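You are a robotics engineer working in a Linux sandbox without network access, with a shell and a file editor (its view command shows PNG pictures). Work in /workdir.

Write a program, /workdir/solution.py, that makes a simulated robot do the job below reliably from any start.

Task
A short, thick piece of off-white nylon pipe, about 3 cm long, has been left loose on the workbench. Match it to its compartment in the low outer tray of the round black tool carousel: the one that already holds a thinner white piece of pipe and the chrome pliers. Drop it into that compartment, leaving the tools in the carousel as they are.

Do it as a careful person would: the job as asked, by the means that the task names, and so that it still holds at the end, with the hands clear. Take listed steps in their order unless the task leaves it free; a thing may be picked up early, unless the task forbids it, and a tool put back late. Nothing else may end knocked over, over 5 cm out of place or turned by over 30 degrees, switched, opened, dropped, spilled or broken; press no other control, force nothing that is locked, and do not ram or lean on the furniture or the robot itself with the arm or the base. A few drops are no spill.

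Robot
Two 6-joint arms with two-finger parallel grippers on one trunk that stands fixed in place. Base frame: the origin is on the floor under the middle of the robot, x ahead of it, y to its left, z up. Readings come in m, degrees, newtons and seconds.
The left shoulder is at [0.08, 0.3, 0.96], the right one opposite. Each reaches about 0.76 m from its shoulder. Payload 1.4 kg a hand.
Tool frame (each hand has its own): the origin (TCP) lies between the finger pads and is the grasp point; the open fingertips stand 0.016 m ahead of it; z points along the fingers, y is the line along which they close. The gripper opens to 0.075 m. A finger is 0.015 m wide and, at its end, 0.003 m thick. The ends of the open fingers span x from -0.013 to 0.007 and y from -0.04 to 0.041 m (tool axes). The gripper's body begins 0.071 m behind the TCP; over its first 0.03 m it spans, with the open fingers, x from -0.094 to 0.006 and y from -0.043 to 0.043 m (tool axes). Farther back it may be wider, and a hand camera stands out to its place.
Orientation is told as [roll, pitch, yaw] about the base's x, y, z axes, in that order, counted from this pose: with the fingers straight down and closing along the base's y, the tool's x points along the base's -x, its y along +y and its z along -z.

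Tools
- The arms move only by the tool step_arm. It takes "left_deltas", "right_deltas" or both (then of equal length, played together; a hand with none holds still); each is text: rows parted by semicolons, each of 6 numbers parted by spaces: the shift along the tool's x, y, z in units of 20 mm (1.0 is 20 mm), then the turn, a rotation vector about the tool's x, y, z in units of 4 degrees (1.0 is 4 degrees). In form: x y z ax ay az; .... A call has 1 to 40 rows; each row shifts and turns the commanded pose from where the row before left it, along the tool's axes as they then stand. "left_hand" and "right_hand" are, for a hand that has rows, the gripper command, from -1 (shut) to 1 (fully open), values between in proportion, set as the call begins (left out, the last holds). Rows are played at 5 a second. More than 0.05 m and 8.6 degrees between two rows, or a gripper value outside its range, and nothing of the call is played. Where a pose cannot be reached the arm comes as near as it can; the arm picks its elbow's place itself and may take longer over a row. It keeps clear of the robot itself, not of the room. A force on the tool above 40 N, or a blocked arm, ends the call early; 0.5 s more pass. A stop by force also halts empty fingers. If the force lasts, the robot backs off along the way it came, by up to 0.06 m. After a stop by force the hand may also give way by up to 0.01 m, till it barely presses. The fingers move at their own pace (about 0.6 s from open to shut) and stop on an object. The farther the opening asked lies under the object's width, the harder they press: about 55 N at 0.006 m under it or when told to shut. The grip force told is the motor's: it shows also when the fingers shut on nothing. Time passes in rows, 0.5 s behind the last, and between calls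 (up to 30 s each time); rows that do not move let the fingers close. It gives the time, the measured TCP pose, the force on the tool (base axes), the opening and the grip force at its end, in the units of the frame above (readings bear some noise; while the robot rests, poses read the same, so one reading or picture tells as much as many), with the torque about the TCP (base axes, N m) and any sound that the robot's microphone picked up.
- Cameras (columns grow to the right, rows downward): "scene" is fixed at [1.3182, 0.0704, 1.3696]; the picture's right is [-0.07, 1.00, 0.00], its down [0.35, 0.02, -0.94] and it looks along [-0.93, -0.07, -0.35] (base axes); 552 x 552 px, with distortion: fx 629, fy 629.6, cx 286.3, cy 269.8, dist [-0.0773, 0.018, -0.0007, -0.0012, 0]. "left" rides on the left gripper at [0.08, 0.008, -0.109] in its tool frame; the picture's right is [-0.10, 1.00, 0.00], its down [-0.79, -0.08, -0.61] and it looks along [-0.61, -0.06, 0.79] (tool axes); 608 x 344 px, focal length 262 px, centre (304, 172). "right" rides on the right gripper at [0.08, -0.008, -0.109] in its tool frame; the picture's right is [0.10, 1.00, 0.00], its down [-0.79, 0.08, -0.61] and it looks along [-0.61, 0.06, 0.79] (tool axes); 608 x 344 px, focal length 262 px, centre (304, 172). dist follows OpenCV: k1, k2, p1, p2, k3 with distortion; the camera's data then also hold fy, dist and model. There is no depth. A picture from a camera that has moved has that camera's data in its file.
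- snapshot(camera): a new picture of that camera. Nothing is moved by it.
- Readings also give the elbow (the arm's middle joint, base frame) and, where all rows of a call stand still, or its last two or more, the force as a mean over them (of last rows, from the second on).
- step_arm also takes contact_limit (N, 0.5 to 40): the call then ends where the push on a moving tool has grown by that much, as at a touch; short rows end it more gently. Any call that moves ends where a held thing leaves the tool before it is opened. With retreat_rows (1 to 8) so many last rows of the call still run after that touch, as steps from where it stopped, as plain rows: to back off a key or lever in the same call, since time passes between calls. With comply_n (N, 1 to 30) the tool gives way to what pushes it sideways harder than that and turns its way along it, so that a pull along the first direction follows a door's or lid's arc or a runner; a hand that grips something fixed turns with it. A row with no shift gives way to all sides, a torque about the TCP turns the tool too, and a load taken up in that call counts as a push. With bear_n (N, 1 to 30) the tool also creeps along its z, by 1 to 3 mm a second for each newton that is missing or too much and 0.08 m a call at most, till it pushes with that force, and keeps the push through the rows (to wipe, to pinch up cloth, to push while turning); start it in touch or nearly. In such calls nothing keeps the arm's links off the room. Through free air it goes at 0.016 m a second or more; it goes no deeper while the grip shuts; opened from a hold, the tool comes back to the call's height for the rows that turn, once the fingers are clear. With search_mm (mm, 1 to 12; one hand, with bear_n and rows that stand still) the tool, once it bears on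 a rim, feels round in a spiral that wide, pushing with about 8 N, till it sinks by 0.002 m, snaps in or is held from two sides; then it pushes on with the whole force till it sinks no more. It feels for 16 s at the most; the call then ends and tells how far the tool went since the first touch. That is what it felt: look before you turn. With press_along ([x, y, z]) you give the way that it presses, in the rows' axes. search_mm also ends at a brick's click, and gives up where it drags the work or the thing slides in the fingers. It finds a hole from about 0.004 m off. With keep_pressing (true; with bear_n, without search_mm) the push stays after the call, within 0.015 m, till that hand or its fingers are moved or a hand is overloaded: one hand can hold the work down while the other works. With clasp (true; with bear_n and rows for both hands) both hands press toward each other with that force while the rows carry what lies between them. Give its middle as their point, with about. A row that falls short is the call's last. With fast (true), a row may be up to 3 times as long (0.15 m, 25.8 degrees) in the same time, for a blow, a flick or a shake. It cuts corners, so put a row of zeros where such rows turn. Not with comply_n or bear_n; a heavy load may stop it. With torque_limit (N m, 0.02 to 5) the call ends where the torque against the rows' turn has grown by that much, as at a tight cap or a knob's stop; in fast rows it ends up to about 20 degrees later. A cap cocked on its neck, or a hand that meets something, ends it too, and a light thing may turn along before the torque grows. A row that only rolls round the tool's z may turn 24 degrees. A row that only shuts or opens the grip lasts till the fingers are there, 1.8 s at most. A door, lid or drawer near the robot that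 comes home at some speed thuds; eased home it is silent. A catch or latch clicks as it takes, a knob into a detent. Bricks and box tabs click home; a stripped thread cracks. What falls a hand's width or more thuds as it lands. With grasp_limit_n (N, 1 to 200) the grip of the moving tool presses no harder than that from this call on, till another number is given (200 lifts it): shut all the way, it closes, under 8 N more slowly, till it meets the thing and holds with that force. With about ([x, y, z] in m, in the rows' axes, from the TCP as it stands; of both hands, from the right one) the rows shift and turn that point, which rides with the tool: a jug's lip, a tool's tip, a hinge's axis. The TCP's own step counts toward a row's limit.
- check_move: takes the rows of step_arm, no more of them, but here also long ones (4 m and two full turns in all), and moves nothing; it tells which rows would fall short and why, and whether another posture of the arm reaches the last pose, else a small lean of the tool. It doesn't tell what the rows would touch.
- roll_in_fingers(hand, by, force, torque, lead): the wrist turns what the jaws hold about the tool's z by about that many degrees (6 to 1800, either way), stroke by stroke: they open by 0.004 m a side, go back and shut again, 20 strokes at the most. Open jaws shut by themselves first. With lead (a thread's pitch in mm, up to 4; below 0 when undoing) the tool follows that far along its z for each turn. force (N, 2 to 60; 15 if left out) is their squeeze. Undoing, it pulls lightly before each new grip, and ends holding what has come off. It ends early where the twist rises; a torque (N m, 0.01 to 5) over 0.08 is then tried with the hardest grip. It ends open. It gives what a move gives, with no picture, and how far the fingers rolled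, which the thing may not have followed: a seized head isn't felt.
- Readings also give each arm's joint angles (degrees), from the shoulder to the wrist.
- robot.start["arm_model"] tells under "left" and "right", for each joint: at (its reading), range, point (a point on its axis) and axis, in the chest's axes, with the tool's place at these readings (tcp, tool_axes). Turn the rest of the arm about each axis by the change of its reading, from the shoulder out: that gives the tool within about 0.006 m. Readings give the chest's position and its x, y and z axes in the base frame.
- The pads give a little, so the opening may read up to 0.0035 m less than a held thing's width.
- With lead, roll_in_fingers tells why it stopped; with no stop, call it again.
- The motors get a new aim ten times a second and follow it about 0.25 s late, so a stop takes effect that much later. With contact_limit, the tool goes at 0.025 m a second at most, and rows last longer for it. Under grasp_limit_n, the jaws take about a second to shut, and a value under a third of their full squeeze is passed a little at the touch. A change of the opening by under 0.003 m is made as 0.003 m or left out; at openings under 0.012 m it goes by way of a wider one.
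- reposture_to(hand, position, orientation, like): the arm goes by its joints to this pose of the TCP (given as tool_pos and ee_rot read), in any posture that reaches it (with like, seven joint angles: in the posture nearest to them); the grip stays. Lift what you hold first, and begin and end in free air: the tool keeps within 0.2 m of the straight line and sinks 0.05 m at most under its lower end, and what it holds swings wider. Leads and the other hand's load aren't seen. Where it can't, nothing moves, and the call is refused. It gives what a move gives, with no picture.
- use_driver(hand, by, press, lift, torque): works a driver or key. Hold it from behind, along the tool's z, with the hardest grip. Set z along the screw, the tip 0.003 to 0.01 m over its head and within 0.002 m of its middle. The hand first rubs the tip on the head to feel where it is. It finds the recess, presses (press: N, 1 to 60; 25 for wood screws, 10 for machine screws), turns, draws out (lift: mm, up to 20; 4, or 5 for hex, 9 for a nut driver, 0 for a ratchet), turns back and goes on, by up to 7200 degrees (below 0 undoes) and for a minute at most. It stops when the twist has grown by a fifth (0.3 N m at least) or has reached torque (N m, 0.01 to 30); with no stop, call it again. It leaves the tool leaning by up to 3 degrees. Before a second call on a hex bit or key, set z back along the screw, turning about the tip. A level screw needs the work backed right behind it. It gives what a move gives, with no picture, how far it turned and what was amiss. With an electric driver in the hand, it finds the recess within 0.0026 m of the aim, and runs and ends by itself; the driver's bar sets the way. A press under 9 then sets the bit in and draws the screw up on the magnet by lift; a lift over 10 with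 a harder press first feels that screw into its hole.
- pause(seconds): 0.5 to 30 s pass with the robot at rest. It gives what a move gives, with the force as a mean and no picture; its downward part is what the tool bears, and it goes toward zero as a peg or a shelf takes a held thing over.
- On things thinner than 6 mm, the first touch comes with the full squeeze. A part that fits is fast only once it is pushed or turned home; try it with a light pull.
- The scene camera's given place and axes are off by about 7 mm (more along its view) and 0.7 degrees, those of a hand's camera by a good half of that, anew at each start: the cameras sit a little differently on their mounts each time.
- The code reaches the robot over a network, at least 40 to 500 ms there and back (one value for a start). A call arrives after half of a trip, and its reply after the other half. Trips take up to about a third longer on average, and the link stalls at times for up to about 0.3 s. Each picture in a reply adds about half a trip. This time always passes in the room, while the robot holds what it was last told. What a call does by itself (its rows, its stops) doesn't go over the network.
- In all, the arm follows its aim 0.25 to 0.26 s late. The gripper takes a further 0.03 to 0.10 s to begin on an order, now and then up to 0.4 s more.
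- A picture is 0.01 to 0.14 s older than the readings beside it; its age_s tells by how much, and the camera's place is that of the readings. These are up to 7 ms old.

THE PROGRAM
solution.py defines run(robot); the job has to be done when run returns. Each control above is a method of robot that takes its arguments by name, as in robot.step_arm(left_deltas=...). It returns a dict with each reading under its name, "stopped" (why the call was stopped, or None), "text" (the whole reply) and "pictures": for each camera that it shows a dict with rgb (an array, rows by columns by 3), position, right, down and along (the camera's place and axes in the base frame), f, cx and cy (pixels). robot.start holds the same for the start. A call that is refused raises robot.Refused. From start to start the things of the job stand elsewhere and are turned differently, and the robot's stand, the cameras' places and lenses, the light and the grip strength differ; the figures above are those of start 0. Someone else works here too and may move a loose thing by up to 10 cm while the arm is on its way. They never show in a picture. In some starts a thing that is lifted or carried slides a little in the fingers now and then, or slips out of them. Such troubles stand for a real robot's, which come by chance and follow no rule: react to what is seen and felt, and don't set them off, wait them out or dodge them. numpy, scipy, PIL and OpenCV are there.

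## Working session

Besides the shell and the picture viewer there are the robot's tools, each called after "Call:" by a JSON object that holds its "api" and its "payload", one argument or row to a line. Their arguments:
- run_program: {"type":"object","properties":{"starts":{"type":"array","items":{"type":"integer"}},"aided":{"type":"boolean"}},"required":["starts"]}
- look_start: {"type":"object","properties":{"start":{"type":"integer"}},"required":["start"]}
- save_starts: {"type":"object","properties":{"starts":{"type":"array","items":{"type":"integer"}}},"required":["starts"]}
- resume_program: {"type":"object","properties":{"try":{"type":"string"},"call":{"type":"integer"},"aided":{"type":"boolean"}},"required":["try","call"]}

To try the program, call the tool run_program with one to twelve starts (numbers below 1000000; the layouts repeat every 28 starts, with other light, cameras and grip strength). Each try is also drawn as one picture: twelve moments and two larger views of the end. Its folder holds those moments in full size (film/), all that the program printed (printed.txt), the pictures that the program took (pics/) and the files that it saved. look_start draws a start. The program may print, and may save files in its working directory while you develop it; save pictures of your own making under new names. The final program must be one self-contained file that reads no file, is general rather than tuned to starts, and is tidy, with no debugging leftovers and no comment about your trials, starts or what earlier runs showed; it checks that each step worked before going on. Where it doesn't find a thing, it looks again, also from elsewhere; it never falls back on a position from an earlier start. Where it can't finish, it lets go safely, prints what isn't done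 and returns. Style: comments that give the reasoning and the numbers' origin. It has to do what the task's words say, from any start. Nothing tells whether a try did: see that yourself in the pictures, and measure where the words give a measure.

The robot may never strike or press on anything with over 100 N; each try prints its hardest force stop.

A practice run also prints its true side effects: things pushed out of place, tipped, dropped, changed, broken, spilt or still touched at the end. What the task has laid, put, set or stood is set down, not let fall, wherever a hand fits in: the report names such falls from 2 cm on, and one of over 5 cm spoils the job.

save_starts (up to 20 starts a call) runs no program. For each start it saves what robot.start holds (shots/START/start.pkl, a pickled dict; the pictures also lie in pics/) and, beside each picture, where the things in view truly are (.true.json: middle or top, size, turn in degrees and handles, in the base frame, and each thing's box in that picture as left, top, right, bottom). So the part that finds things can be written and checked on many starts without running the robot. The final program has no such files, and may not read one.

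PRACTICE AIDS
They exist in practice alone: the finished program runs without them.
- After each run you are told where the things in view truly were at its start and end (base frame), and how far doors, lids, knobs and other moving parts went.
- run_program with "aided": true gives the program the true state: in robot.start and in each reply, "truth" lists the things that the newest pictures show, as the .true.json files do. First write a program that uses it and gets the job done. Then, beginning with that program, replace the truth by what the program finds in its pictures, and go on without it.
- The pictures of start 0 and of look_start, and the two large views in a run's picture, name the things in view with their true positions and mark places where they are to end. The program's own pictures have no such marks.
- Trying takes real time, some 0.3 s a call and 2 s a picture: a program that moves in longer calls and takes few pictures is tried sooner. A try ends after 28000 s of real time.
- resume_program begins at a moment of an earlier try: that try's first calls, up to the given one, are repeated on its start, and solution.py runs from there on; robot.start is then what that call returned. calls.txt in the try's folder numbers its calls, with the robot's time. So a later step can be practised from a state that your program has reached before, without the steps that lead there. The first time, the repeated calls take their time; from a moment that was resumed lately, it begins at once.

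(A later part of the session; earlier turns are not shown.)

View /workdir/w/sc0.png

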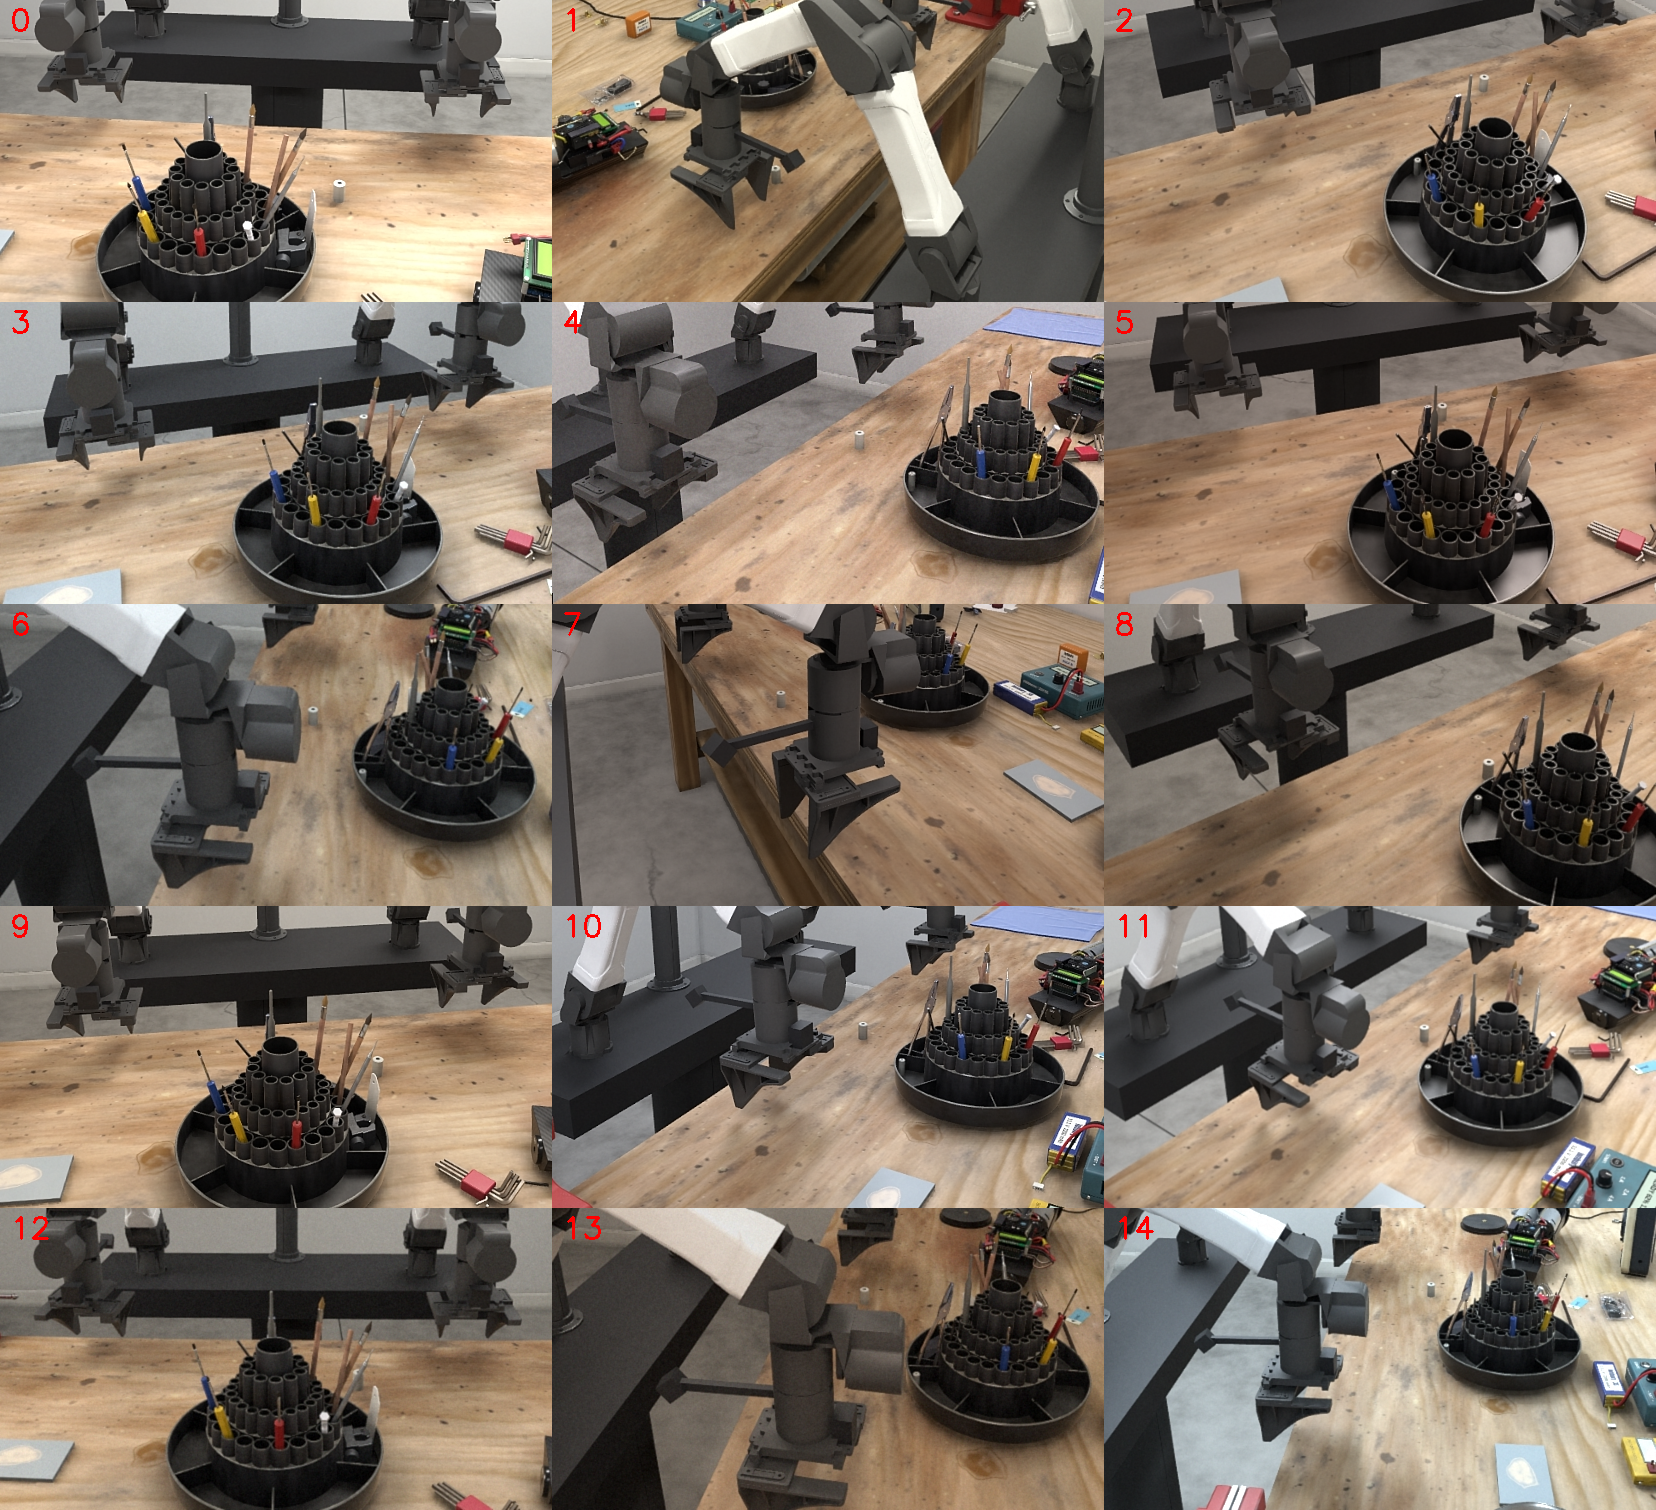

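View /workdir/w/sc1.png

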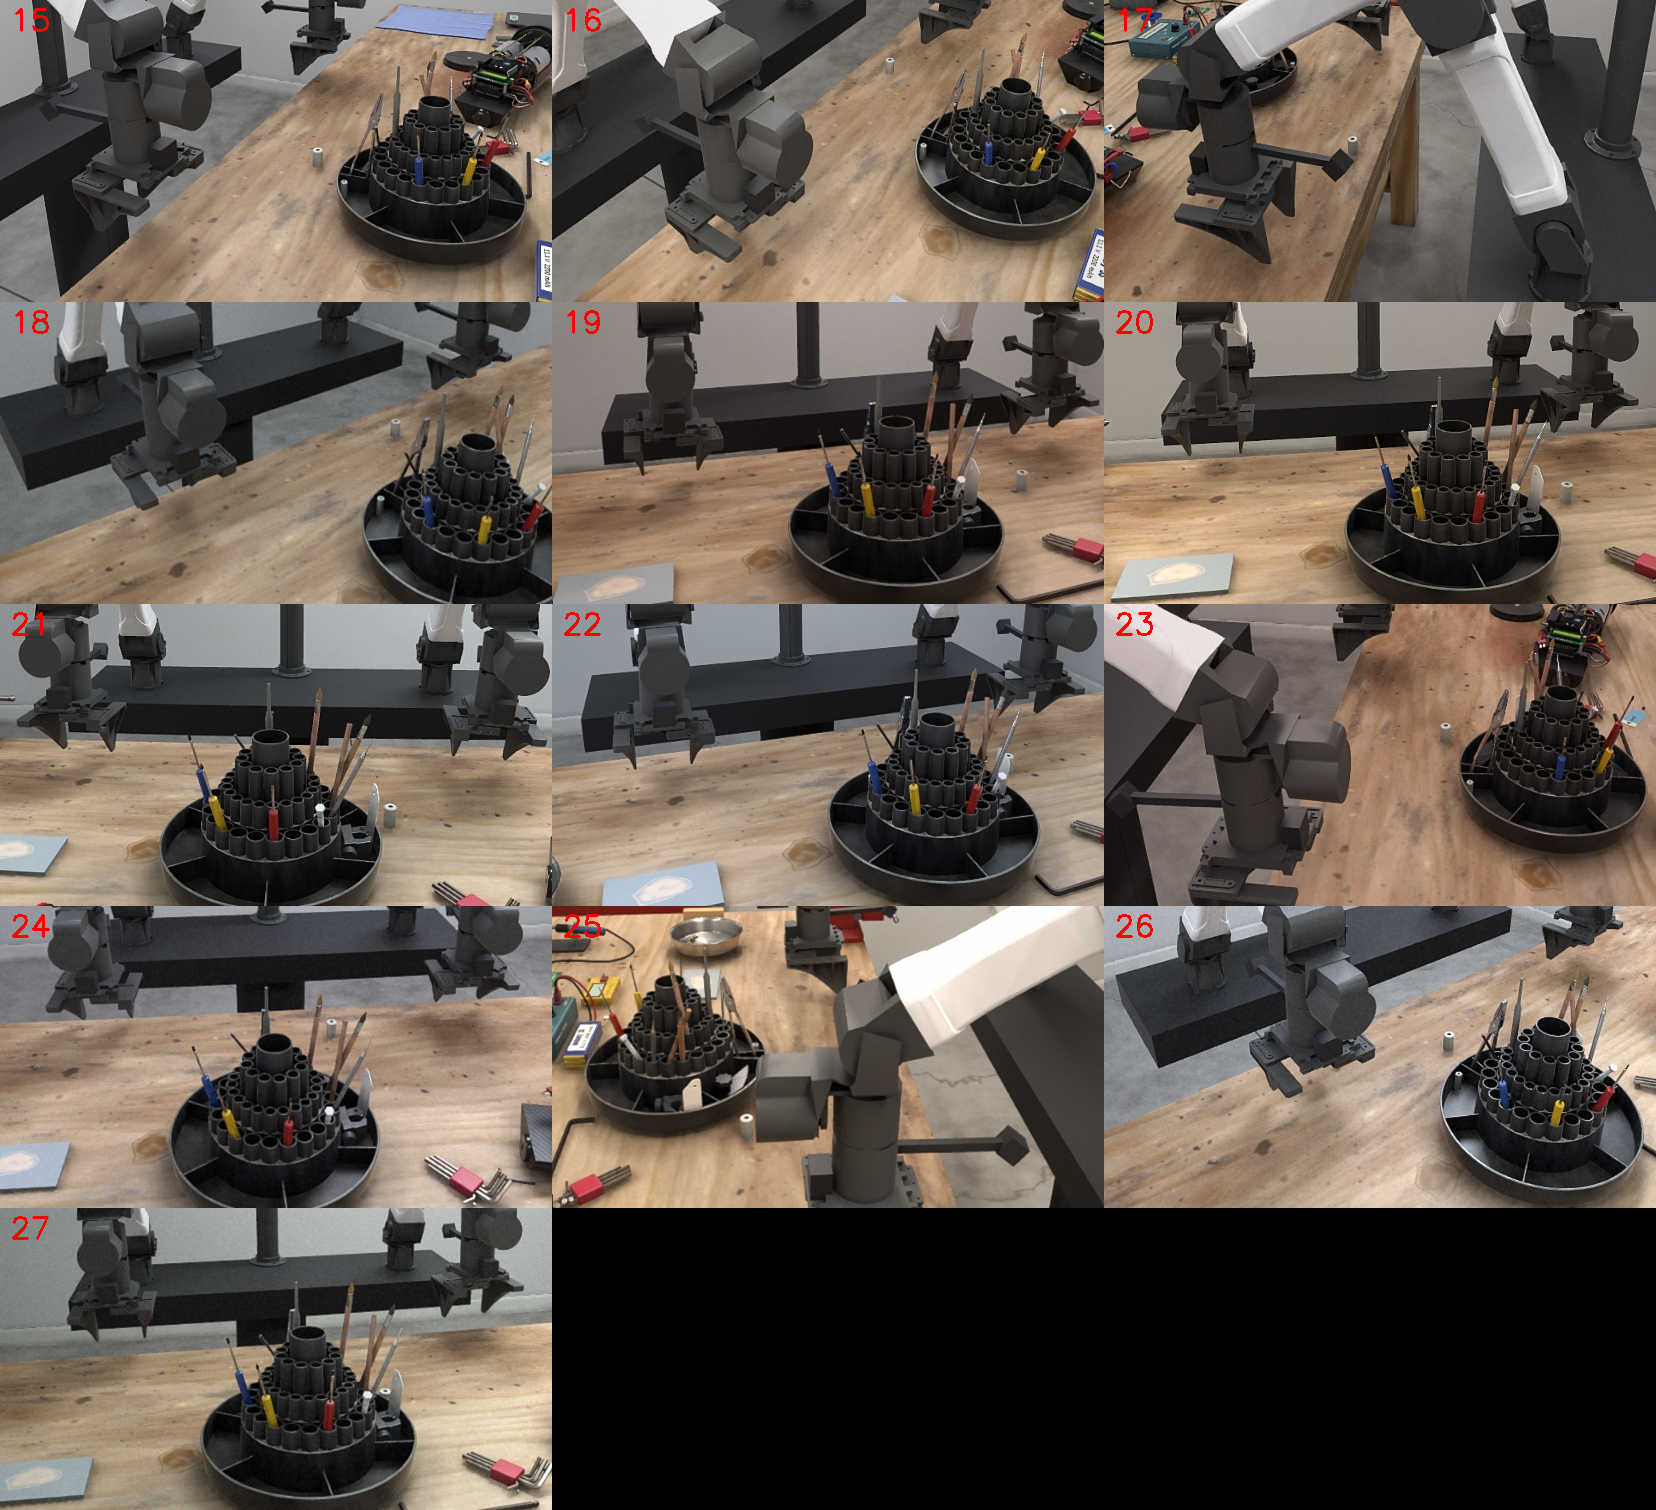

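```bash
cd /workdir; python3 -c "
import json
names={}
for i in range(28):
    T={}
    for c in ['scene','left','right']:
        for t in json.load(open(f'shots/{i}/pics/000_{c}.true.json'))['things']:
            T.setdefault(t['name'],t); names[t['name']]=names.get(t['name'],0)+1
    print(i)
    for n,t in T.items():
        if any(k in n for k in ['spacer','carousel','chrome','pipe','nylon','white']):
            print('   ',{k:v for k,v in t.items() if k not in('moves','axis','shut_open')})
print(names)
"
```

```text
0
    {'name': 'thick nylon spacer', 'centre': [0.608, 0.103, 0.863], 'size': [0.016, 0.016, 0.027], 'yaw': 41.0, 'tilt': 0, 'foot_top_z': [0.85, 0.877], 'box': [332, 430, 345, 453]}
    {'name': 'chrome flat-nose pliers', 'centre': [0.663, -0.056, 0.939], 'size': [0.011, 0.02, 0.149], 'yaw': -87.0, 'tilt': 12, 'foot_top_z': [0.864, 1.014], 'box': [208, 367, 217, 392]}
    {'name': 'tool carousel', 'centre': [0.75, -0.05, 0.894], 'handles': [[0.644, -0.111, 0.884]], 'pivot': [0.75, -0.05, 0.857], 'now': 0.0, 'box': [94, 389, 316, 561]}
1
    {'name': 'thick nylon spacer', 'centre': [0.422, 0.197, 0.863], 'size': [0.016, 0.016, 0.027], 'yaw': 178.0, 'tilt': 0, 'foot_top_z': [0.85, 0.877], 'box': [219, 415, 229, 435]}
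    {'name': 'carousel front pocket', 'top': [0.568, -0.107, 0.863], 'size': [0.036, 0.072], 'yaw': -145.0}
    {'name': 'thin nylon spacer', 'centre': [0.543, -0.084, 0.875], 'size': [0.009, 0.009, 0.025], 'yaw': -90.0, 'tilt': 0, 'foot_top_z': [0.863, 0.888], 'box': [256, 321, 260, 327]}
    {'name': 'chrome flat-nose pliers', 'centre': [0.563, -0.056, 0.939], 'size': [0.011, 0.02, 0.149], 'yaw': -87.0, 'tilt': 12, 'foot_top_z': [0.864, 1.014], 'box': [240, 302, 252, 332]}
    {'name': 'tool carousel', 'centre': [0.65, -0.05, 0.894], 'handles': [[0.544, -0.111, 0.884]], 'pivot': [0.65, -0.05, 0.857], 'now': 0.0, 'box': [181, 258, 265, 358]}
2
    {'name': 'thick nylon spacer', 'centre': [0.45, 0.076, 0.863], 'size': [0.016, 0.016, 0.027], 'yaw': -32.0, 'tilt': 0, 'foot_top_z': [0.85, 0.877], 'box': [375, 324, 385, 343]}
    {'name': 'carousel front pocket', 'top': [0.618, -0.157, 0.863], 'size': [0.036, 0.072], 'yaw': -145.0}
    {'name': 'thin nylon spacer', 'centre': [0.593, -0.134, 0.875], 'size': [0.009, 0.009, 0.025], 'yaw': -90.0, 'tilt': 0, 'foot_top_z': [0.863, 0.888], 'box': [310, 407, 317, 425]}
    {'name': 'chrome flat-nose pliers', 'centre': [0.613, -0.106, 0.939], 'size': [0.011, 0.02, 0.149], 'yaw': -87.0, 'tilt': 12, 'foot_top_z': [0.864, 1.014], 'box': [328, 344, 357, 409]}
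    {'name': 'tool carousel', 'centre': [0.7, -0.1, 0.894], 'handles': [[0.594, -0.161, 0.884]], 'pivot': [0.7, -0.1, 0.857], 'now': 0.0, 'box': [279, 366, 485, 560]}
3
    {'name': 'thick nylon spacer', 'centre': [0.377, 0.126, 0.863], 'size': [0.016, 0.016, 0.027], 'yaw': -29.0, 'tilt': 0, 'foot_top_z': [0.85, 0.877], 'box': [359, 362, 368, 380]}
    {'name': 'carousel front pocket', 'top': [0.568, -0.107, 0.863], 'size': [0.036, 0.072], 'yaw': -145.0}
    {'name': 'chrome flat-nose pliers', 'centre': [0.563, -0.056, 0.939], 'size': [0.011, 0.02, 0.149], 'yaw': -87.0, 'tilt': 12, 'foot_top_z': [0.864, 1.014], 'box': [301, 352, 317, 404]}
4
    {'name': 'thick nylon spacer', 'centre': [0.506, 0.059, 0.863], 'size': [0.016, 0.016, 0.027], 'yaw': 65.0, 'tilt': 0, 'foot_top_z': [0.85, 0.877], 'box': [303, 379, 313, 398]}
    {'name': 'carousel front pocket', 'top': [0.668, -0.057, 0.863], 'size': [0.036, 0.072], 'yaw': -145.0}
    {'name': 'thin nylon spacer', 'centre': [0.643, -0.034, 0.875], 'size': [0.009, 0.009, 0.025], 'yaw': -90.0, 'tilt': 0, 'foot_top_z': [0.863, 0.888], 'box': [356, 420, 363, 440]}
    {'name': 'chrome flat-nose pliers', 'centre': [0.663, -0.006, 0.939], 'size': [0.011, 0.02, 0.149], 'yaw': -87.0, 'tilt': 12, 'foot_top_z': [0.864, 1.014], 'box': [367, 333, 402, 416]}
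5
    {'name': 'thick nylon spacer', 'centre': [0.496, 0.047, 0.863], 'size': [0.016, 0.016, 0.027], 'yaw': 136.0, 'tilt': 0, 'foot_top_z': [0.85, 0.877], 'box': [333, 351, 344, 370]}
    {'name': 'carousel front pocket', 'top': [0.668, -0.107, 0.863], 'size': [0.036, 0.072], 'yaw': -145.0}
    {'name': 'thin nylon spacer', 'centre': [0.643, -0.084, 0.875], 'size': [0.009, 0.009, 0.025], 'yaw': -90.0, 'tilt': 0, 'foot_top_z': [0.863, 0.888], 'box': [287, 418, 293, 428]}
    {'name': 'chrome flat-nose pliers', 'centre': [0.663, -0.056, 0.939], 'size': [0.011, 0.02, 0.149], 'yaw': -87.0, 'tilt': 12, 'foot_top_z': [0.864, 1.014], 'box': [308, 354, 328, 408]}
    {'name': 'tool carousel', 'centre': [0.75, -0.05, 0.894], 'handles': [[0.644, -0.111, 0.884]], 'pivot': [0.75, -0.05, 0.857], 'now': 0.0, 'box': [243, 376, 452, 563]}
6
    {'name': 'thick nylon spacer', 'centre': [0.508, 0.028, 0.863], 'size': [0.016, 0.016, 0.027], 'yaw': 14.0, 'tilt': 0, 'foot_top_z': [0.85, 0.877], 'box': [308, 353, 318, 372]}
    {'name': 'carousel front pocket', 'top': [0.618, -0.157, 0.863], 'size': [0.036, 0.072], 'yaw': -145.0}
    {'name': 'thin nylon spacer', 'centre': [0.593, -0.134, 0.875], 'size': [0.009, 0.009, 0.025], 'yaw': -90.0, 'tilt': 0, 'foot_top_z': [0.863, 0.888], 'box': [359, 415, 366, 430]}
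    {'name': 'chrome flat-nose pliers', 'centre': [0.613, -0.106, 0.939], 'size': [0.011, 0.02, 0.149], 'yaw': -87.0, 'tilt': 12, 'foot_top_z': [0.864, 1.014], 'box': [362, 326, 400, 409]}
    {'name': 'tool carousel', 'centre': [0.7, -0.1, 0.894], 'handles': [[0.594, -0.161, 0.884]], 'pivot': [0.7, -0.1, 0.857], 'now': 0.0, 'box': [351, 322, 538, 489]}
7
    {'name': 'thick nylon spacer', 'centre': [0.514, 0.04, 0.863], 'size': [0.016, 0.016, 0.027], 'yaw': 32.0, 'tilt': 0, 'foot_top_z': [0.85, 0.877], 'box': [225, 337, 233, 354]}
    {'name': 'carousel front pocket', 'top': [0.668, -0.107, 0.863], 'size': [0.036, 0.072], 'yaw': -145.0}
    {'name': 'tool carousel', 'centre': [0.75, -0.05, 0.894], 'handles': [[0.644, -0.111, 0.884]], 'pivot': [0.75, -0.05, 0.857], 'now': 0.0, 'box': [308, 259, 438, 375]}
8
    {'name': 'thick nylon spacer', 'centre': [0.589, -0.055, 0.863], 'size': [0.016, 0.016, 0.027], 'yaw': -87.0, 'tilt': 0, 'foot_top_z': [0.85, 0.877], 'box': [378, 405, 391, 426]}
    {'name': 'carousel front pocket', 'top': [0.668, -0.157, 0.863], 'size': [0.036, 0.072], 'yaw': -145.0}
    {'name': 'thin nylon spacer', 'centre': [0.643, -0.134, 0.875], 'size': [0.009, 0.009, 0.025], 'yaw': -90.0, 'tilt': 0, 'foot_top_z': [0.863, 0.888], 'box': [369, 441, 378, 461]}
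    {'name': 'chrome flat-nose pliers', 'centre': [0.663, -0.106, 0.939], 'size': [0.011, 0.02, 0.149], 'yaw': -87.0, 'tilt': 12, 'foot_top_z': [0.864, 1.014], 'box': [386, 362, 425, 440]}
    {'name': 'tool carousel', 'centre': [0.75, -0.1, 0.894], 'handles': [[0.644, -0.161, 0.884]], 'pivot': [0.75, -0.1, 0.857], 'now': 0.0, 'box': [354, 377, 576, 560]}
9
    {'name': 'thick nylon spacer', 'centre': [0.54, 0.108, 0.863], 'size': [0.016, 0.016, 0.027], 'yaw': 41.0, 'tilt': 0, 'foot_top_z': [0.85, 0.877], 'box': [372, 400, 384, 421]}
    {'name': 'carousel front pocket', 'top': [0.618, -0.107, 0.863], 'size': [0.036, 0.072], 'yaw': -145.0}
    {'name': 'chrome flat-nose pliers', 'centre': [0.613, -0.056, 0.939], 'size': [0.011, 0.02, 0.149], 'yaw': -87.0, 'tilt': 12, 'foot_top_z': [0.864, 1.014], 'box': [264, 359, 273, 385]}
    {'name': 'tool carousel', 'centre': [0.7, -0.05, 0.894], 'handles': [[0.594, -0.111, 0.884]], 'pivot': [0.7, -0.05, 0.857], 'now': 0.0, 'box': [173, 380, 390, 560]}
10
    {'name': 'thick nylon spacer', 'centre': [0.418, -0.02, 0.863], 'size': [0.016, 0.016, 0.027], 'yaw': -39.0, 'tilt': 0, 'foot_top_z': [0.85, 0.877], 'box': [306, 366, 315, 384]}
    {'name': 'carousel front pocket', 'top': [0.568, -0.157, 0.863], 'size': [0.036, 0.072], 'yaw': -145.0}
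    {'name': 'thin nylon spacer', 'centre': [0.543, -0.134, 0.875], 'size': [0.009, 0.009, 0.025], 'yaw': -90.0, 'tilt': 0, 'foot_top_z': [0.863, 0.888], 'box': [347, 402, 353, 420]}
    {'name': 'chrome flat-nose pliers', 'centre': [0.563, -0.106, 0.939], 'size': [0.011, 0.02, 0.149], 'yaw': -87.0, 'tilt': 12, 'foot_top_z': [0.864, 1.014], 'box': [356, 324, 387, 399]}
    {'name': 'tool carousel', 'centre': [0.65, -0.1, 0.894], 'handles': [[0.544, -0.161, 0.884]], 'pivot': [0.65, -0.1, 0.857], 'now': 0.0, 'box': [341, 327, 513, 472]}
11
    {'name': 'thick nylon spacer', 'centre': [0.461, -0.022, 0.863], 'size': [0.016, 0.016, 0.027], 'yaw': -130.0, 'tilt': 0, 'foot_top_z': [0.85, 0.877], 'box': [315, 369, 325, 386]}
    {'name': 'carousel front pocket', 'top': [0.568, -0.157, 0.863], 'size': [0.036, 0.072], 'yaw': -145.0}
    {'name': 'thin nylon spacer', 'centre': [0.543, -0.134, 0.875], 'size': [0.009, 0.009, 0.025], 'yaw': -90.0, 'tilt': 0, 'foot_top_z': [0.863, 0.888], 'box': [320, 409, 327, 425]}
    {'name': 'chrome flat-nose pliers', 'centre': [0.563, -0.106, 0.939], 'size': [0.011, 0.02, 0.149], 'yaw': -87.0, 'tilt': 12, 'foot_top_z': [0.864, 1.014], 'box': [331, 339, 359, 406]}
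    {'name': 'tool carousel', 'centre': [0.65, -0.1, 0.894], 'handles': [[0.544, -0.161, 0.884]], 'pivot': [0.65, -0.1, 0.857], 'now': 0.0, 'box': [313, 344, 481, 492]}
12
    {'name': 'thick nylon spacer', 'centre': [0.523, 0.114, 0.863], 'size': [0.016, 0.016, 0.027], 'yaw': -59.0, 'tilt': 0, 'foot_top_z': [0.85, 0.877], 'box': [353, 411, 364, 433]}
    {'name': 'carousel front pocket', 'top': [0.618, -0.057, 0.863], 'size': [0.036, 0.072], 'yaw': -145.0}
13
    {'name': 'thick nylon spacer', 'centre': [0.444, 0.163, 0.863], 'size': [0.016, 0.016, 0.027], 'yaw': 11.0, 'tilt': 0, 'foot_top_z': [0.85, 0.877], 'box': [308, 329, 317, 347]}
    {'name': 'carousel front pocket', 'top': [0.568, -0.107, 0.863], 'size': [0.036, 0.072], 'yaw': -145.0}
    {'name': 'thin nylon spacer', 'centre': [0.543, -0.084, 0.875], 'size': [0.009, 0.009, 0.025], 'yaw': -90.0, 'tilt': 0, 'foot_top_z': [0.863, 0.888], 'box': [361, 414, 368, 428]}
    {'name': 'chrome flat-nose pliers', 'centre': [0.563, -0.056, 0.939], 'size': [0.011, 0.02, 0.149], 'yaw': -87.0, 'tilt': 12, 'foot_top_z': [0.864, 1.014], 'box': [363, 324, 402, 407]}
    {'name': 'tool carousel', 'centre': [0.65, -0.05, 0.894], 'handles': [[0.544, -0.111, 0.884]], 'pivot': [0.65, -0.05, 0.857], 'now': 0.0, 'box': [353, 321, 541, 487]}
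14
    {'name': 'thick nylon spacer', 'centre': [0.609, 0.18, 0.863], 'size': [0.016, 0.016, 0.027], 'yaw': -52.0, 'tilt': 0, 'foot_top_z': [0.85, 0.877], 'box': [323, 324, 331, 340]}
    {'name': 'carousel front pocket', 'top': [0.668, -0.107, 0.863], 'size': [0.036, 0.072], 'yaw': -145.0}
    {'name': 'thin nylon spacer', 'centre': [0.643, -0.084, 0.875], 'size': [0.009, 0.009, 0.025], 'yaw': -90.0, 'tilt': 0, 'foot_top_z': [0.863, 0.888], 'box': [340, 386, 345, 395]}
    {'name': 'chrome flat-nose pliers', 'centre': [0.663, -0.056, 0.939], 'size': [0.011, 0.02, 0.149], 'yaw': -87.0, 'tilt': 12, 'foot_top_z': [0.864, 1.014], 'box': [342, 313, 369, 381]}
    {'name': 'tool carousel', 'centre': [0.75, -0.05, 0.894], 'handles': [[0.644, -0.111, 0.884]], 'pivot': [0.75, -0.05, 0.857], 'now': 0.0, 'box': [333, 310, 479, 433]}
15
    {'name': 'thick nylon spacer', 'centre': [0.57, -0.046, 0.863], 'size': [0.016, 0.016, 0.027], 'yaw': 116.0, 'tilt': 0, 'foot_top_z': [0.85, 0.877], 'box': [312, 398, 323, 418]}
    {'name': 'carousel front pocket', 'top': [0.668, -0.157, 0.863], 'size': [0.036, 0.072], 'yaw': -145.0}
    {'name': 'thin nylon spacer', 'centre': [0.643, -0.134, 0.875], 'size': [0.009, 0.009, 0.025], 'yaw': -90.0, 'tilt': 0, 'foot_top_z': [0.863, 0.888], 'box': [340, 430, 347, 449]}
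    {'name': 'chrome flat-nose pliers', 'centre': [0.663, -0.106, 0.939], 'size': [0.011, 0.02, 0.149], 'yaw': -87.0, 'tilt': 12, 'foot_top_z': [0.864, 1.014], 'box': [349, 343, 383, 425]}
    {'name': 'tool carousel', 'centre': [0.75, -0.1, 0.894], 'handles': [[0.644, -0.161, 0.884]], 'pivot': [0.75, -0.1, 0.857], 'now': 0.0, 'box': [336, 344, 529, 517]}
16
    {'name': 'thick nylon spacer', 'centre': [0.378, 0.162, 0.863], 'size': [0.016, 0.016, 0.027], 'yaw': 108.0, 'tilt': 0, 'foot_top_z': [0.85, 0.877], 'box': [333, 308, 342, 325]}
    {'name': 'carousel front pocket', 'top': [0.568, -0.057, 0.863], 'size': [0.036, 0.072], 'yaw': -145.0}
    {'name': 'thin nylon spacer', 'centre': [0.543, -0.034, 0.875], 'size': [0.009, 0.009, 0.025], 'yaw': -90.0, 'tilt': 0, 'foot_top_z': [0.863, 0.888], 'box': [367, 394, 374, 411]}
17
    {'name': 'thick nylon spacer', 'centre': [0.361, 0.083, 0.863], 'size': [0.016, 0.016, 0.027], 'yaw': 122.0, 'tilt': 0, 'foot_top_z': [0.85, 0.877], 'box': [243, 386, 254, 406]}
    {'name': 'thin nylon spacer', 'centre': [0.543, -0.134, 0.875], 'size': [0.009, 0.009, 0.025], 'yaw': -90.0, 'tilt': 0, 'foot_top_z': [0.863, 0.888]}
    {'name': 'chrome flat-nose pliers', 'centre': [0.563, -0.106, 0.939], 'size': [0.011, 0.02, 0.149], 'yaw': -87.0, 'tilt': 12, 'foot_top_z': [0.864, 1.014], 'box': [174, 300, 186, 322]}
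    {'name': 'tool carousel', 'centre': [0.65, -0.1, 0.894], 'handles': [[0.544, -0.161, 0.884]], 'pivot': [0.65, -0.1, 0.857], 'now': 0.0, 'box': [71, 255, 194, 357]}
18
    {'name': 'thick nylon spacer', 'centre': [0.449, 0.098, 0.863], 'size': [0.016, 0.016, 0.027], 'yaw': 95.0, 'tilt': 0, 'foot_top_z': [0.85, 0.877], 'box': [390, 367, 400, 386]}
    {'name': 'carousel front pocket', 'top': [0.618, -0.107, 0.863], 'size': [0.036, 0.072], 'yaw': -145.0}
    {'name': 'thin nylon spacer', 'centre': [0.593, -0.084, 0.875], 'size': [0.009, 0.009, 0.025], 'yaw': -90.0, 'tilt': 0, 'foot_top_z': [0.863, 0.888], 'box': [376, 444, 384, 464]}
    {'name': 'chrome flat-nose pliers', 'centre': [0.613, -0.056, 0.939], 'size': [0.011, 0.02, 0.149], 'yaw': -87.0, 'tilt': 12, 'foot_top_z': [0.864, 1.014], 'box': [392, 366, 430, 444]}
    {'name': 'tool carousel', 'centre': [0.7, -0.05, 0.894], 'handles': [[0.594, -0.111, 0.884]], 'pivot': [0.7, -0.05, 0.857], 'now': 0.0, 'box': [360, 379, 578, 562]}
19
    {'name': 'thick nylon spacer', 'centre': [0.554, 0.182, 0.863], 'size': [0.016, 0.016, 0.027], 'yaw': 14.0, 'tilt': 0, 'foot_top_z': [0.85, 0.877], 'box': [463, 418, 476, 440]}
    {'name': 'carousel front pocket', 'top': [0.568, -0.107, 0.863], 'size': [0.036, 0.072], 'yaw': -145.0}
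    {'name': 'thin nylon spacer', 'centre': [0.543, -0.084, 0.875], 'size': [0.009, 0.009, 0.025], 'yaw': -90.0, 'tilt': 0, 'foot_top_z': [0.863, 0.888]}
    {'name': 'chrome flat-nose pliers', 'centre': [0.563, -0.056, 0.939], 'size': [0.011, 0.02, 0.149], 'yaw': -87.0, 'tilt': 12, 'foot_top_z': [0.864, 1.014], 'box': [311, 351, 324, 387]}
20
    {'name': 'thick nylon spacer', 'centre': [0.604, 0.19, 0.863], 'size': [0.016, 0.016, 0.027], 'yaw': -128.0, 'tilt': 0, 'foot_top_z': [0.85, 0.877], 'box': [456, 430, 469, 452]}
    {'name': 'carousel front pocket', 'top': [0.618, -0.057, 0.863], 'size': [0.036, 0.072], 'yaw': -145.0}
    {'name': 'chrome flat-nose pliers', 'centre': [0.613, -0.006, 0.939], 'size': [0.011, 0.02, 0.149], 'yaw': -87.0, 'tilt': 12, 'foot_top_z': [0.864, 1.014], 'box': [322, 353, 334, 386]}
21
    {'name': 'thick nylon spacer', 'centre': [0.559, 0.145, 0.863], 'size': [0.016, 0.016, 0.027], 'yaw': -141.0, 'tilt': 0, 'foot_top_z': [0.85, 0.877], 'box': [383, 450, 397, 475]}
    {'name': 'carousel front pocket', 'top': [0.568, -0.057, 0.863], 'size': [0.036, 0.072], 'yaw': -145.0}
    {'name': 'thin nylon spacer', 'centre': [0.543, -0.034, 0.875], 'size': [0.009, 0.009, 0.025], 'yaw': -90.0, 'tilt': 0, 'foot_top_z': [0.863, 0.888]}
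22
    {'name': 'thick nylon spacer', 'centre': [0.536, 0.185, 0.863], 'size': [0.016, 0.016, 0.027], 'yaw': 91.0, 'tilt': 0, 'foot_top_z': [0.85, 0.877], 'box': [454, 399, 462, 420]}
    {'name': 'carousel front pocket', 'top': [0.568, -0.057, 0.863], 'size': [0.036, 0.072], 'yaw': -145.0}
    {'name': 'thin nylon spacer', 'centre': [0.543, -0.034, 0.875], 'size': [0.009, 0.009, 0.025], 'yaw': -90.0, 'tilt': 0, 'foot_top_z': [0.863, 0.888]}
    {'name': 'chrome flat-nose pliers', 'centre': [0.563, -0.006, 0.939], 'size': [0.011, 0.02, 0.149], 'yaw': -87.0, 'tilt': 12, 'foot_top_z': [0.864, 1.014], 'box': [339, 343, 359, 399]}
23
    {'name': 'thick nylon spacer', 'centre': [0.603, 0.063, 0.863], 'size': [0.016, 0.016, 0.027], 'yaw': 110.0, 'tilt': 0, 'foot_top_z': [0.85, 0.877], 'box': [336, 369, 347, 389]}
    {'name': 'carousel front pocket', 'top': [0.668, -0.107, 0.863], 'size': [0.036, 0.072], 'yaw': -145.0}
    {'name': 'thin nylon spacer', 'centre': [0.643, -0.084, 0.875], 'size': [0.009, 0.009, 0.025], 'yaw': -90.0, 'tilt': 0, 'foot_top_z': [0.863, 0.888], 'box': [362, 426, 369, 440]}
    {'name': 'chrome flat-nose pliers', 'centre': [0.663, -0.056, 0.939], 'size': [0.011, 0.02, 0.149], 'yaw': -87.0, 'tilt': 12, 'foot_top_z': [0.864, 1.014], 'box': [364, 335, 405, 419]}
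    {'name': 'tool carousel', 'centre': [0.75, -0.05, 0.894], 'handles': [[0.644, -0.111, 0.884]], 'pivot': [0.75, -0.05, 0.857], 'now': 0.0, 'box': [354, 331, 545, 501]}
24
    {'name': 'thick nylon spacer', 'centre': [0.456, 0.063, 0.863], 'size': [0.016, 0.016, 0.027], 'yaw': 142.0, 'tilt': 0, 'foot_top_z': [0.85, 0.877], 'box': [326, 364, 337, 383]}
    {'name': 'carousel front pocket', 'top': [0.618, -0.107, 0.863], 'size': [0.036, 0.072], 'yaw': -145.0}
    {'name': 'chrome flat-nose pliers', 'centre': [0.613, -0.056, 0.939], 'size': [0.011, 0.02, 0.149], 'yaw': -87.0, 'tilt': 12, 'foot_top_z': [0.864, 1.014], 'box': [259, 354, 269, 381]}
    {'name': 'tool carousel', 'centre': [0.7, -0.05, 0.894], 'handles': [[0.594, -0.111, 0.884]], 'pivot': [0.7, -0.05, 0.857], 'now': 0.0, 'box': [168, 376, 381, 562]}
25
    {'name': 'thick nylon spacer', 'centre': [0.552, 0.071, 0.863], 'size': [0.016, 0.016, 0.027], 'yaw': -42.0, 'tilt': 0, 'foot_top_z': [0.85, 0.877], 'box': [188, 458, 202, 484]}
    {'name': 'carousel front pocket', 'top': [0.568, -0.107, 0.863], 'size': [0.036, 0.072], 'yaw': -145.0}
    {'name': 'thin nylon spacer', 'centre': [0.543, -0.084, 0.875], 'size': [0.009, 0.009, 0.025], 'yaw': -90.0, 'tilt': 0, 'foot_top_z': [0.863, 0.888], 'box': [200, 386, 207, 395]}
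    {'name': 'chrome flat-nose pliers', 'centre': [0.563, -0.056, 0.939], 'size': [0.011, 0.02, 0.149], 'yaw': -87.0, 'tilt': 12, 'foot_top_z': [0.864, 1.014], 'box': [169, 319, 205, 402]}
26
    {'name': 'thick nylon spacer', 'centre': [0.46, -0.072, 0.863], 'size': [0.016, 0.016, 0.027], 'yaw': 136.0, 'tilt': 0, 'foot_top_z': [0.85, 0.877], 'box': [339, 376, 350, 395]}
    {'name': 'carousel front pocket', 'top': [0.568, -0.157, 0.863], 'size': [0.036, 0.072], 'yaw': -145.0}
    {'name': 'thin nylon spacer', 'centre': [0.543, -0.134, 0.875], 'size': [0.009, 0.009, 0.025], 'yaw': -90.0, 'tilt': 0, 'foot_top_z': [0.863, 0.888], 'box': [350, 416, 358, 434]}
    {'name': 'chrome flat-nose pliers', 'centre': [0.563, -0.106, 0.939], 'size': [0.011, 0.02, 0.149], 'yaw': -87.0, 'tilt': 12, 'foot_top_z': [0.864, 1.014], 'box': [366, 344, 404, 415]}
    {'name': 'tool carousel', 'centre': [0.65, -0.1, 0.894], 'handles': [[0.544, -0.161, 0.884]], 'pivot': [0.65, -0.1, 0.857], 'now': 0.0, 'box': [335, 359, 542, 553]}
27
    {'name': 'thick nylon spacer', 'centre': [0.656, 0.073, 0.863], 'size': [0.016, 0.016, 0.027], 'yaw': -138.0, 'tilt': 0, 'foot_top_z': [0.85, 0.877], 'box': [379, 430, 390, 442]}
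    {'name': 'carousel front pocket', 'top': [0.668, -0.107, 0.863], 'size': [0.036, 0.072], 'yaw': -145.0}
    {'name': 'chrome flat-nose pliers', 'centre': [0.663, -0.056, 0.939], 'size': [0.011, 0.02, 0.149], 'yaw': -87.0, 'tilt': 12, 'foot_top_z': [0.864, 1.014], 'box': [286, 352, 294, 384]}
    {'name': 'tool carousel', 'centre': [0.75, -0.05, 0.894], 'handles': [[0.644, -0.111, 0.884]], 'pivot': [0.75, -0.05, 0.857], 'now': 0.0, 'box': [200, 367, 418, 561]}
{'thick nylon spacer': 84, 'deck hatch plate': 54, 'chrome flat-nose pliers': 72, 'tray power lead': 63, 'steel probe': 75, 'flat precision screwdriver': 72, 'notched glue spreader': 57, 'round file': 69, 'wedge gauge': 72, 'steel parts dish': 63, 'mini tube cutter': 39, 'tool carousel': 57, 'flux brush': 45, 'wooden dowel': 33, 'small steel hex key': 48, 'medium steel hex key': 30, 'carousel front pocket': 78, 'thin nylon spacer': 60, 'flat-nose pliers handle': 66, 'rudder servo wheel': 30, 'vice jaw': 9, 'thin hex key': 24, 'plane servo wheel': 18, 'vice screw bar': 15, 'hull end cap': 24, 'cross precision screwdriver': 24, 'detail brush': 18, 'hex key holder': 12, 'submarine drive tray': 6, 'large steel hex key': 3, 'brass nut': 3}
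```

Call:
{"api": "look_start", "payload": {
  "start": 26
}}

```text
time_s: 0.0
left_tool_pos: [0.3961, 0.3026, 0.8875]
left_ee_rot: [0.4, 0.2, 0.0]
left_contact_force: [0.1, 1.2, -0.9]
left_ft_torque: [0.03, 0.03, -0.02]
left_width: 0.0749
left_grasp_force: 0.0
left_joint angles: [-0.2, 26.6, 0.0, 92.9, 60.7, 90.4, -0.2]
left_elbow: [0.198, 0.3, 1.1961]
right_tool_pos: [0.399, -0.2997, 0.8856]
right_ee_rot: [-0.3, -0.6, 0.5]
right_contact_force: [-0.5, 0.4, 0.7]
right_ft_torque: [0.01, 0.04, 0.03]
right_width: 0.0749
right_grasp_force: 0.1
right_joint angles: [0.2, 26.6, 0.0, 93.2, 59.6, 90.3, -0.2]
right_elbow: [0.1981, -0.299, 1.196]
chest position: [0.0, 0.0, 0.96]
chest axes: [[1.0, 0.0, 0.0], [0.0, 1.0, 0.0], [0.0, 0.0, 1.0]]
pictures: runs/003_start26/pics/000_scene.png, runs/003_start26/pics/000_right.png, runs/003_start26/pics/000_left.png
```

```bash
cd /workdir; python3 -c "
import pickle,cv2,numpy as np,json
ims=[]
for i,(x,y) in [(6,(340,310)),(13,(340,310)),(23,(345,320)),(15,(325,330)),(26,(320,330)),(25,(90,310))]:
    s=pickle.load(open(f'shots/{i}/start.pkl','rb'))
    im=s['pictures']['scene']['rgb'][y:y+160,x:x+140,::-1].copy()
    ims.append(cv2.resize(im,None,fx=4,fy=4,interpolation=cv2.INTER_CUBIC))
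cv2.imwrite('w/z.png',np.vstack([np.hstack(ims[:3]),np.hstack(ims[3:])]))
T={}
for i in range(28):
    U={}
    for c in ['scene','left','right']:
        for t in json.load(open(f'shots/{i}/pics/000_{c}.true.json'))['things']:
            U.setdefault(t['name'],t)
    if 'tool carousel' in U:
        c=np.array(U['tool carousel']['centre']);c[2]=0.85
        for n,t in U.items():
            T.setdefault(n,(np.round(np.array(t.get('centre',t.get('top')))-c,3),t))
for n,(p,t) in T.items(): print(n,p,'r %.3f a %.0f'%(np.hypot(*p[:2]),np.degrees(np.arctan2(p[1],p[0]))%360),{k:t[k] for k in ('size','yaw','tilt','foot_top_z') if k in t})
"
```

```text
thick nylon spacer [-0.142  0.153  0.013] r 0.209 a 133 {'size': [0.016, 0.016, 0.027], 'yaw': 41.0, 'tilt': 0, 'foot_top_z': [0.85, 0.877]}
deck hatch plate [ 0.    -0.31   0.003] r 0.310 a 270 {'size': [0.12, 0.07, 0.006], 'yaw': -90.0, 'tilt': 0, 'foot_top_z': [0.85, 0.856]}
chrome flat-nose pliers [-0.087 -0.006  0.089] r 0.087 a 184 {'size': [0.011, 0.02, 0.149], 'yaw': -87.0, 'tilt': 12, 'foot_top_z': [0.864, 1.014]}
tray power lead [0.012 0.355 0.071] r 0.355 a 88 {}
steel probe [-0.065 -0.024  0.097] r 0.069 a 200 {'size': [0.004, 0.004, 0.085], 'yaw': 117.0, 'tilt': 32, 'foot_top_z': [0.91, 0.984]}
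flat precision screwdriver [-0.003 -0.076  0.11 ] r 0.076 a 268 {'size': [0.009, 0.009, 0.1], 'yaw': 115.0, 'tilt': 15, 'foot_top_z': [0.91, 1.01]}
notched glue spreader [-0.033  0.116  0.049] r 0.121 a 106 {'size': [0.022, 0.001, 0.072], 'yaw': -163.0, 'tilt': 7, 'foot_top_z': [0.863, 0.935]}
round file [-0.048 -0.005  0.143] r 0.048 a 186 {'size': [0.008, 0.008, 0.121], 'yaw': 115.0, 'tilt': 0, 'foot_top_z': [0.933, 1.054]}
wedge gauge [-0.081  0.047  0.032] r 0.094 a 150 {'size': [0.057, 0.063, 0.038], 'yaw': -65.0, 'tilt': 0, 'foot_top_z': [0.863, 0.901]}
steel parts dish [ 0.    -0.48   0.021] r 0.480 a 270 {'size': [0.15, 0.146, 0.042], 'yaw': -90.0, 'tilt': 0, 'foot_top_z': [0.85, 0.892]}
mini tube cutter [-0.008  0.092  0.025] r 0.092 a 95 {'size': [0.047, 0.05, 0.024], 'yaw': -65.0, 'tilt': 0, 'foot_top_z': [0.863, 0.887]}
tool carousel [0.    0.    0.044] r 0.000 a 0 {}
flux brush [-0.022  0.084  0.119] r 0.087 a 105 {'size': [0.007, 0.007, 0.125], 'yaw': 115.0, 'tilt': 24, 'foot_top_z': [0.91, 1.028]}
wooden dowel [-0.015  0.075  0.112] r 0.076 a 101 {'size': [0.006, 0.006, 0.11], 'yaw': 114.0, 'tilt': 25, 'foot_top_z': [0.91, 1.014]}
small steel hex key [0.059 0.217 0.016] r 0.225 a 75 {'size': [0.02, 0.022, 0.076], 'yaw': -54.0, 'tilt': 90, 'foot_top_z': [0.855, 0.877]}
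medium steel hex key [0.063 0.216 0.017] r 0.225 a 74 {'size': [0.025, 0.024, 0.085], 'yaw': -54.0, 'tilt': 90, 'foot_top_z': [0.855, 0.879]}
carousel front pocket [-0.082 -0.057  0.013] r 0.100 a 215 {'size': [0.036, 0.072], 'yaw': -145.0}
thin nylon spacer [-0.107 -0.034  0.025] r 0.112 a 198 {'size': [0.009, 0.009, 0.025], 'yaw': -90.0, 'tilt': 0, 'foot_top_z': [0.863, 0.888]}
flat-nose pliers handle [-0.079 -0.006  0.087] r 0.079 a 184 {}
rudder servo wheel [0.058 0.393 0.104] r 0.397 a 82 {}
vice jaw [-0.32 -0.57  0.07] r 0.654 a 241 {}
thin hex key [0.072 0.273 0.001] r 0.282 a 75 {'size': [0.038, 0.029, 0.003], 'yaw': -90.0, 'tilt': 0, 'foot_top_z': [0.85, 0.853]}
plane servo wheel [0.082 0.407 0.103] r 0.415 a 79 {}
vice screw bar [-0.395 -0.57   0.046] r 0.693 a 235 {}
hull end cap [-0.015  0.65   0.008] r 0.650 a 91 {'size': [0.124, 0.124, 0.017], 'yaw': -90.0, 'tilt': 0, 'foot_top_z': [0.85, 0.867]}
cross precision screwdriver [ 0.055 -0.053  0.11 ] r 0.076 a 316 {'size': [0.009, 0.009, 0.1], 'yaw': 116.0, 'tilt': 15, 'foot_top_z': [0.91, 1.01]}
detail brush [-0.018  0.046  0.147] r 0.049 a 111 {'size': [0.006, 0.006, 0.13], 'yaw': 115.0, 'tilt': 8, 'foot_top_z': [0.932, 1.062]}
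submarine drive tray [0.093 0.462 0.062] r 0.471 a 79 {'size': [0.349, 0.203, 0.124], 'yaw': -90.0, 'tilt': 0, 'foot_top_z': [0.85, 0.974]}
large steel hex key [0.068 0.214 0.015] r 0.225 a 72 {'size': [0.031, 0.022, 0.094], 'yaw': -54.0, 'tilt': 90, 'foot_top_z': [0.854, 0.876]}
```

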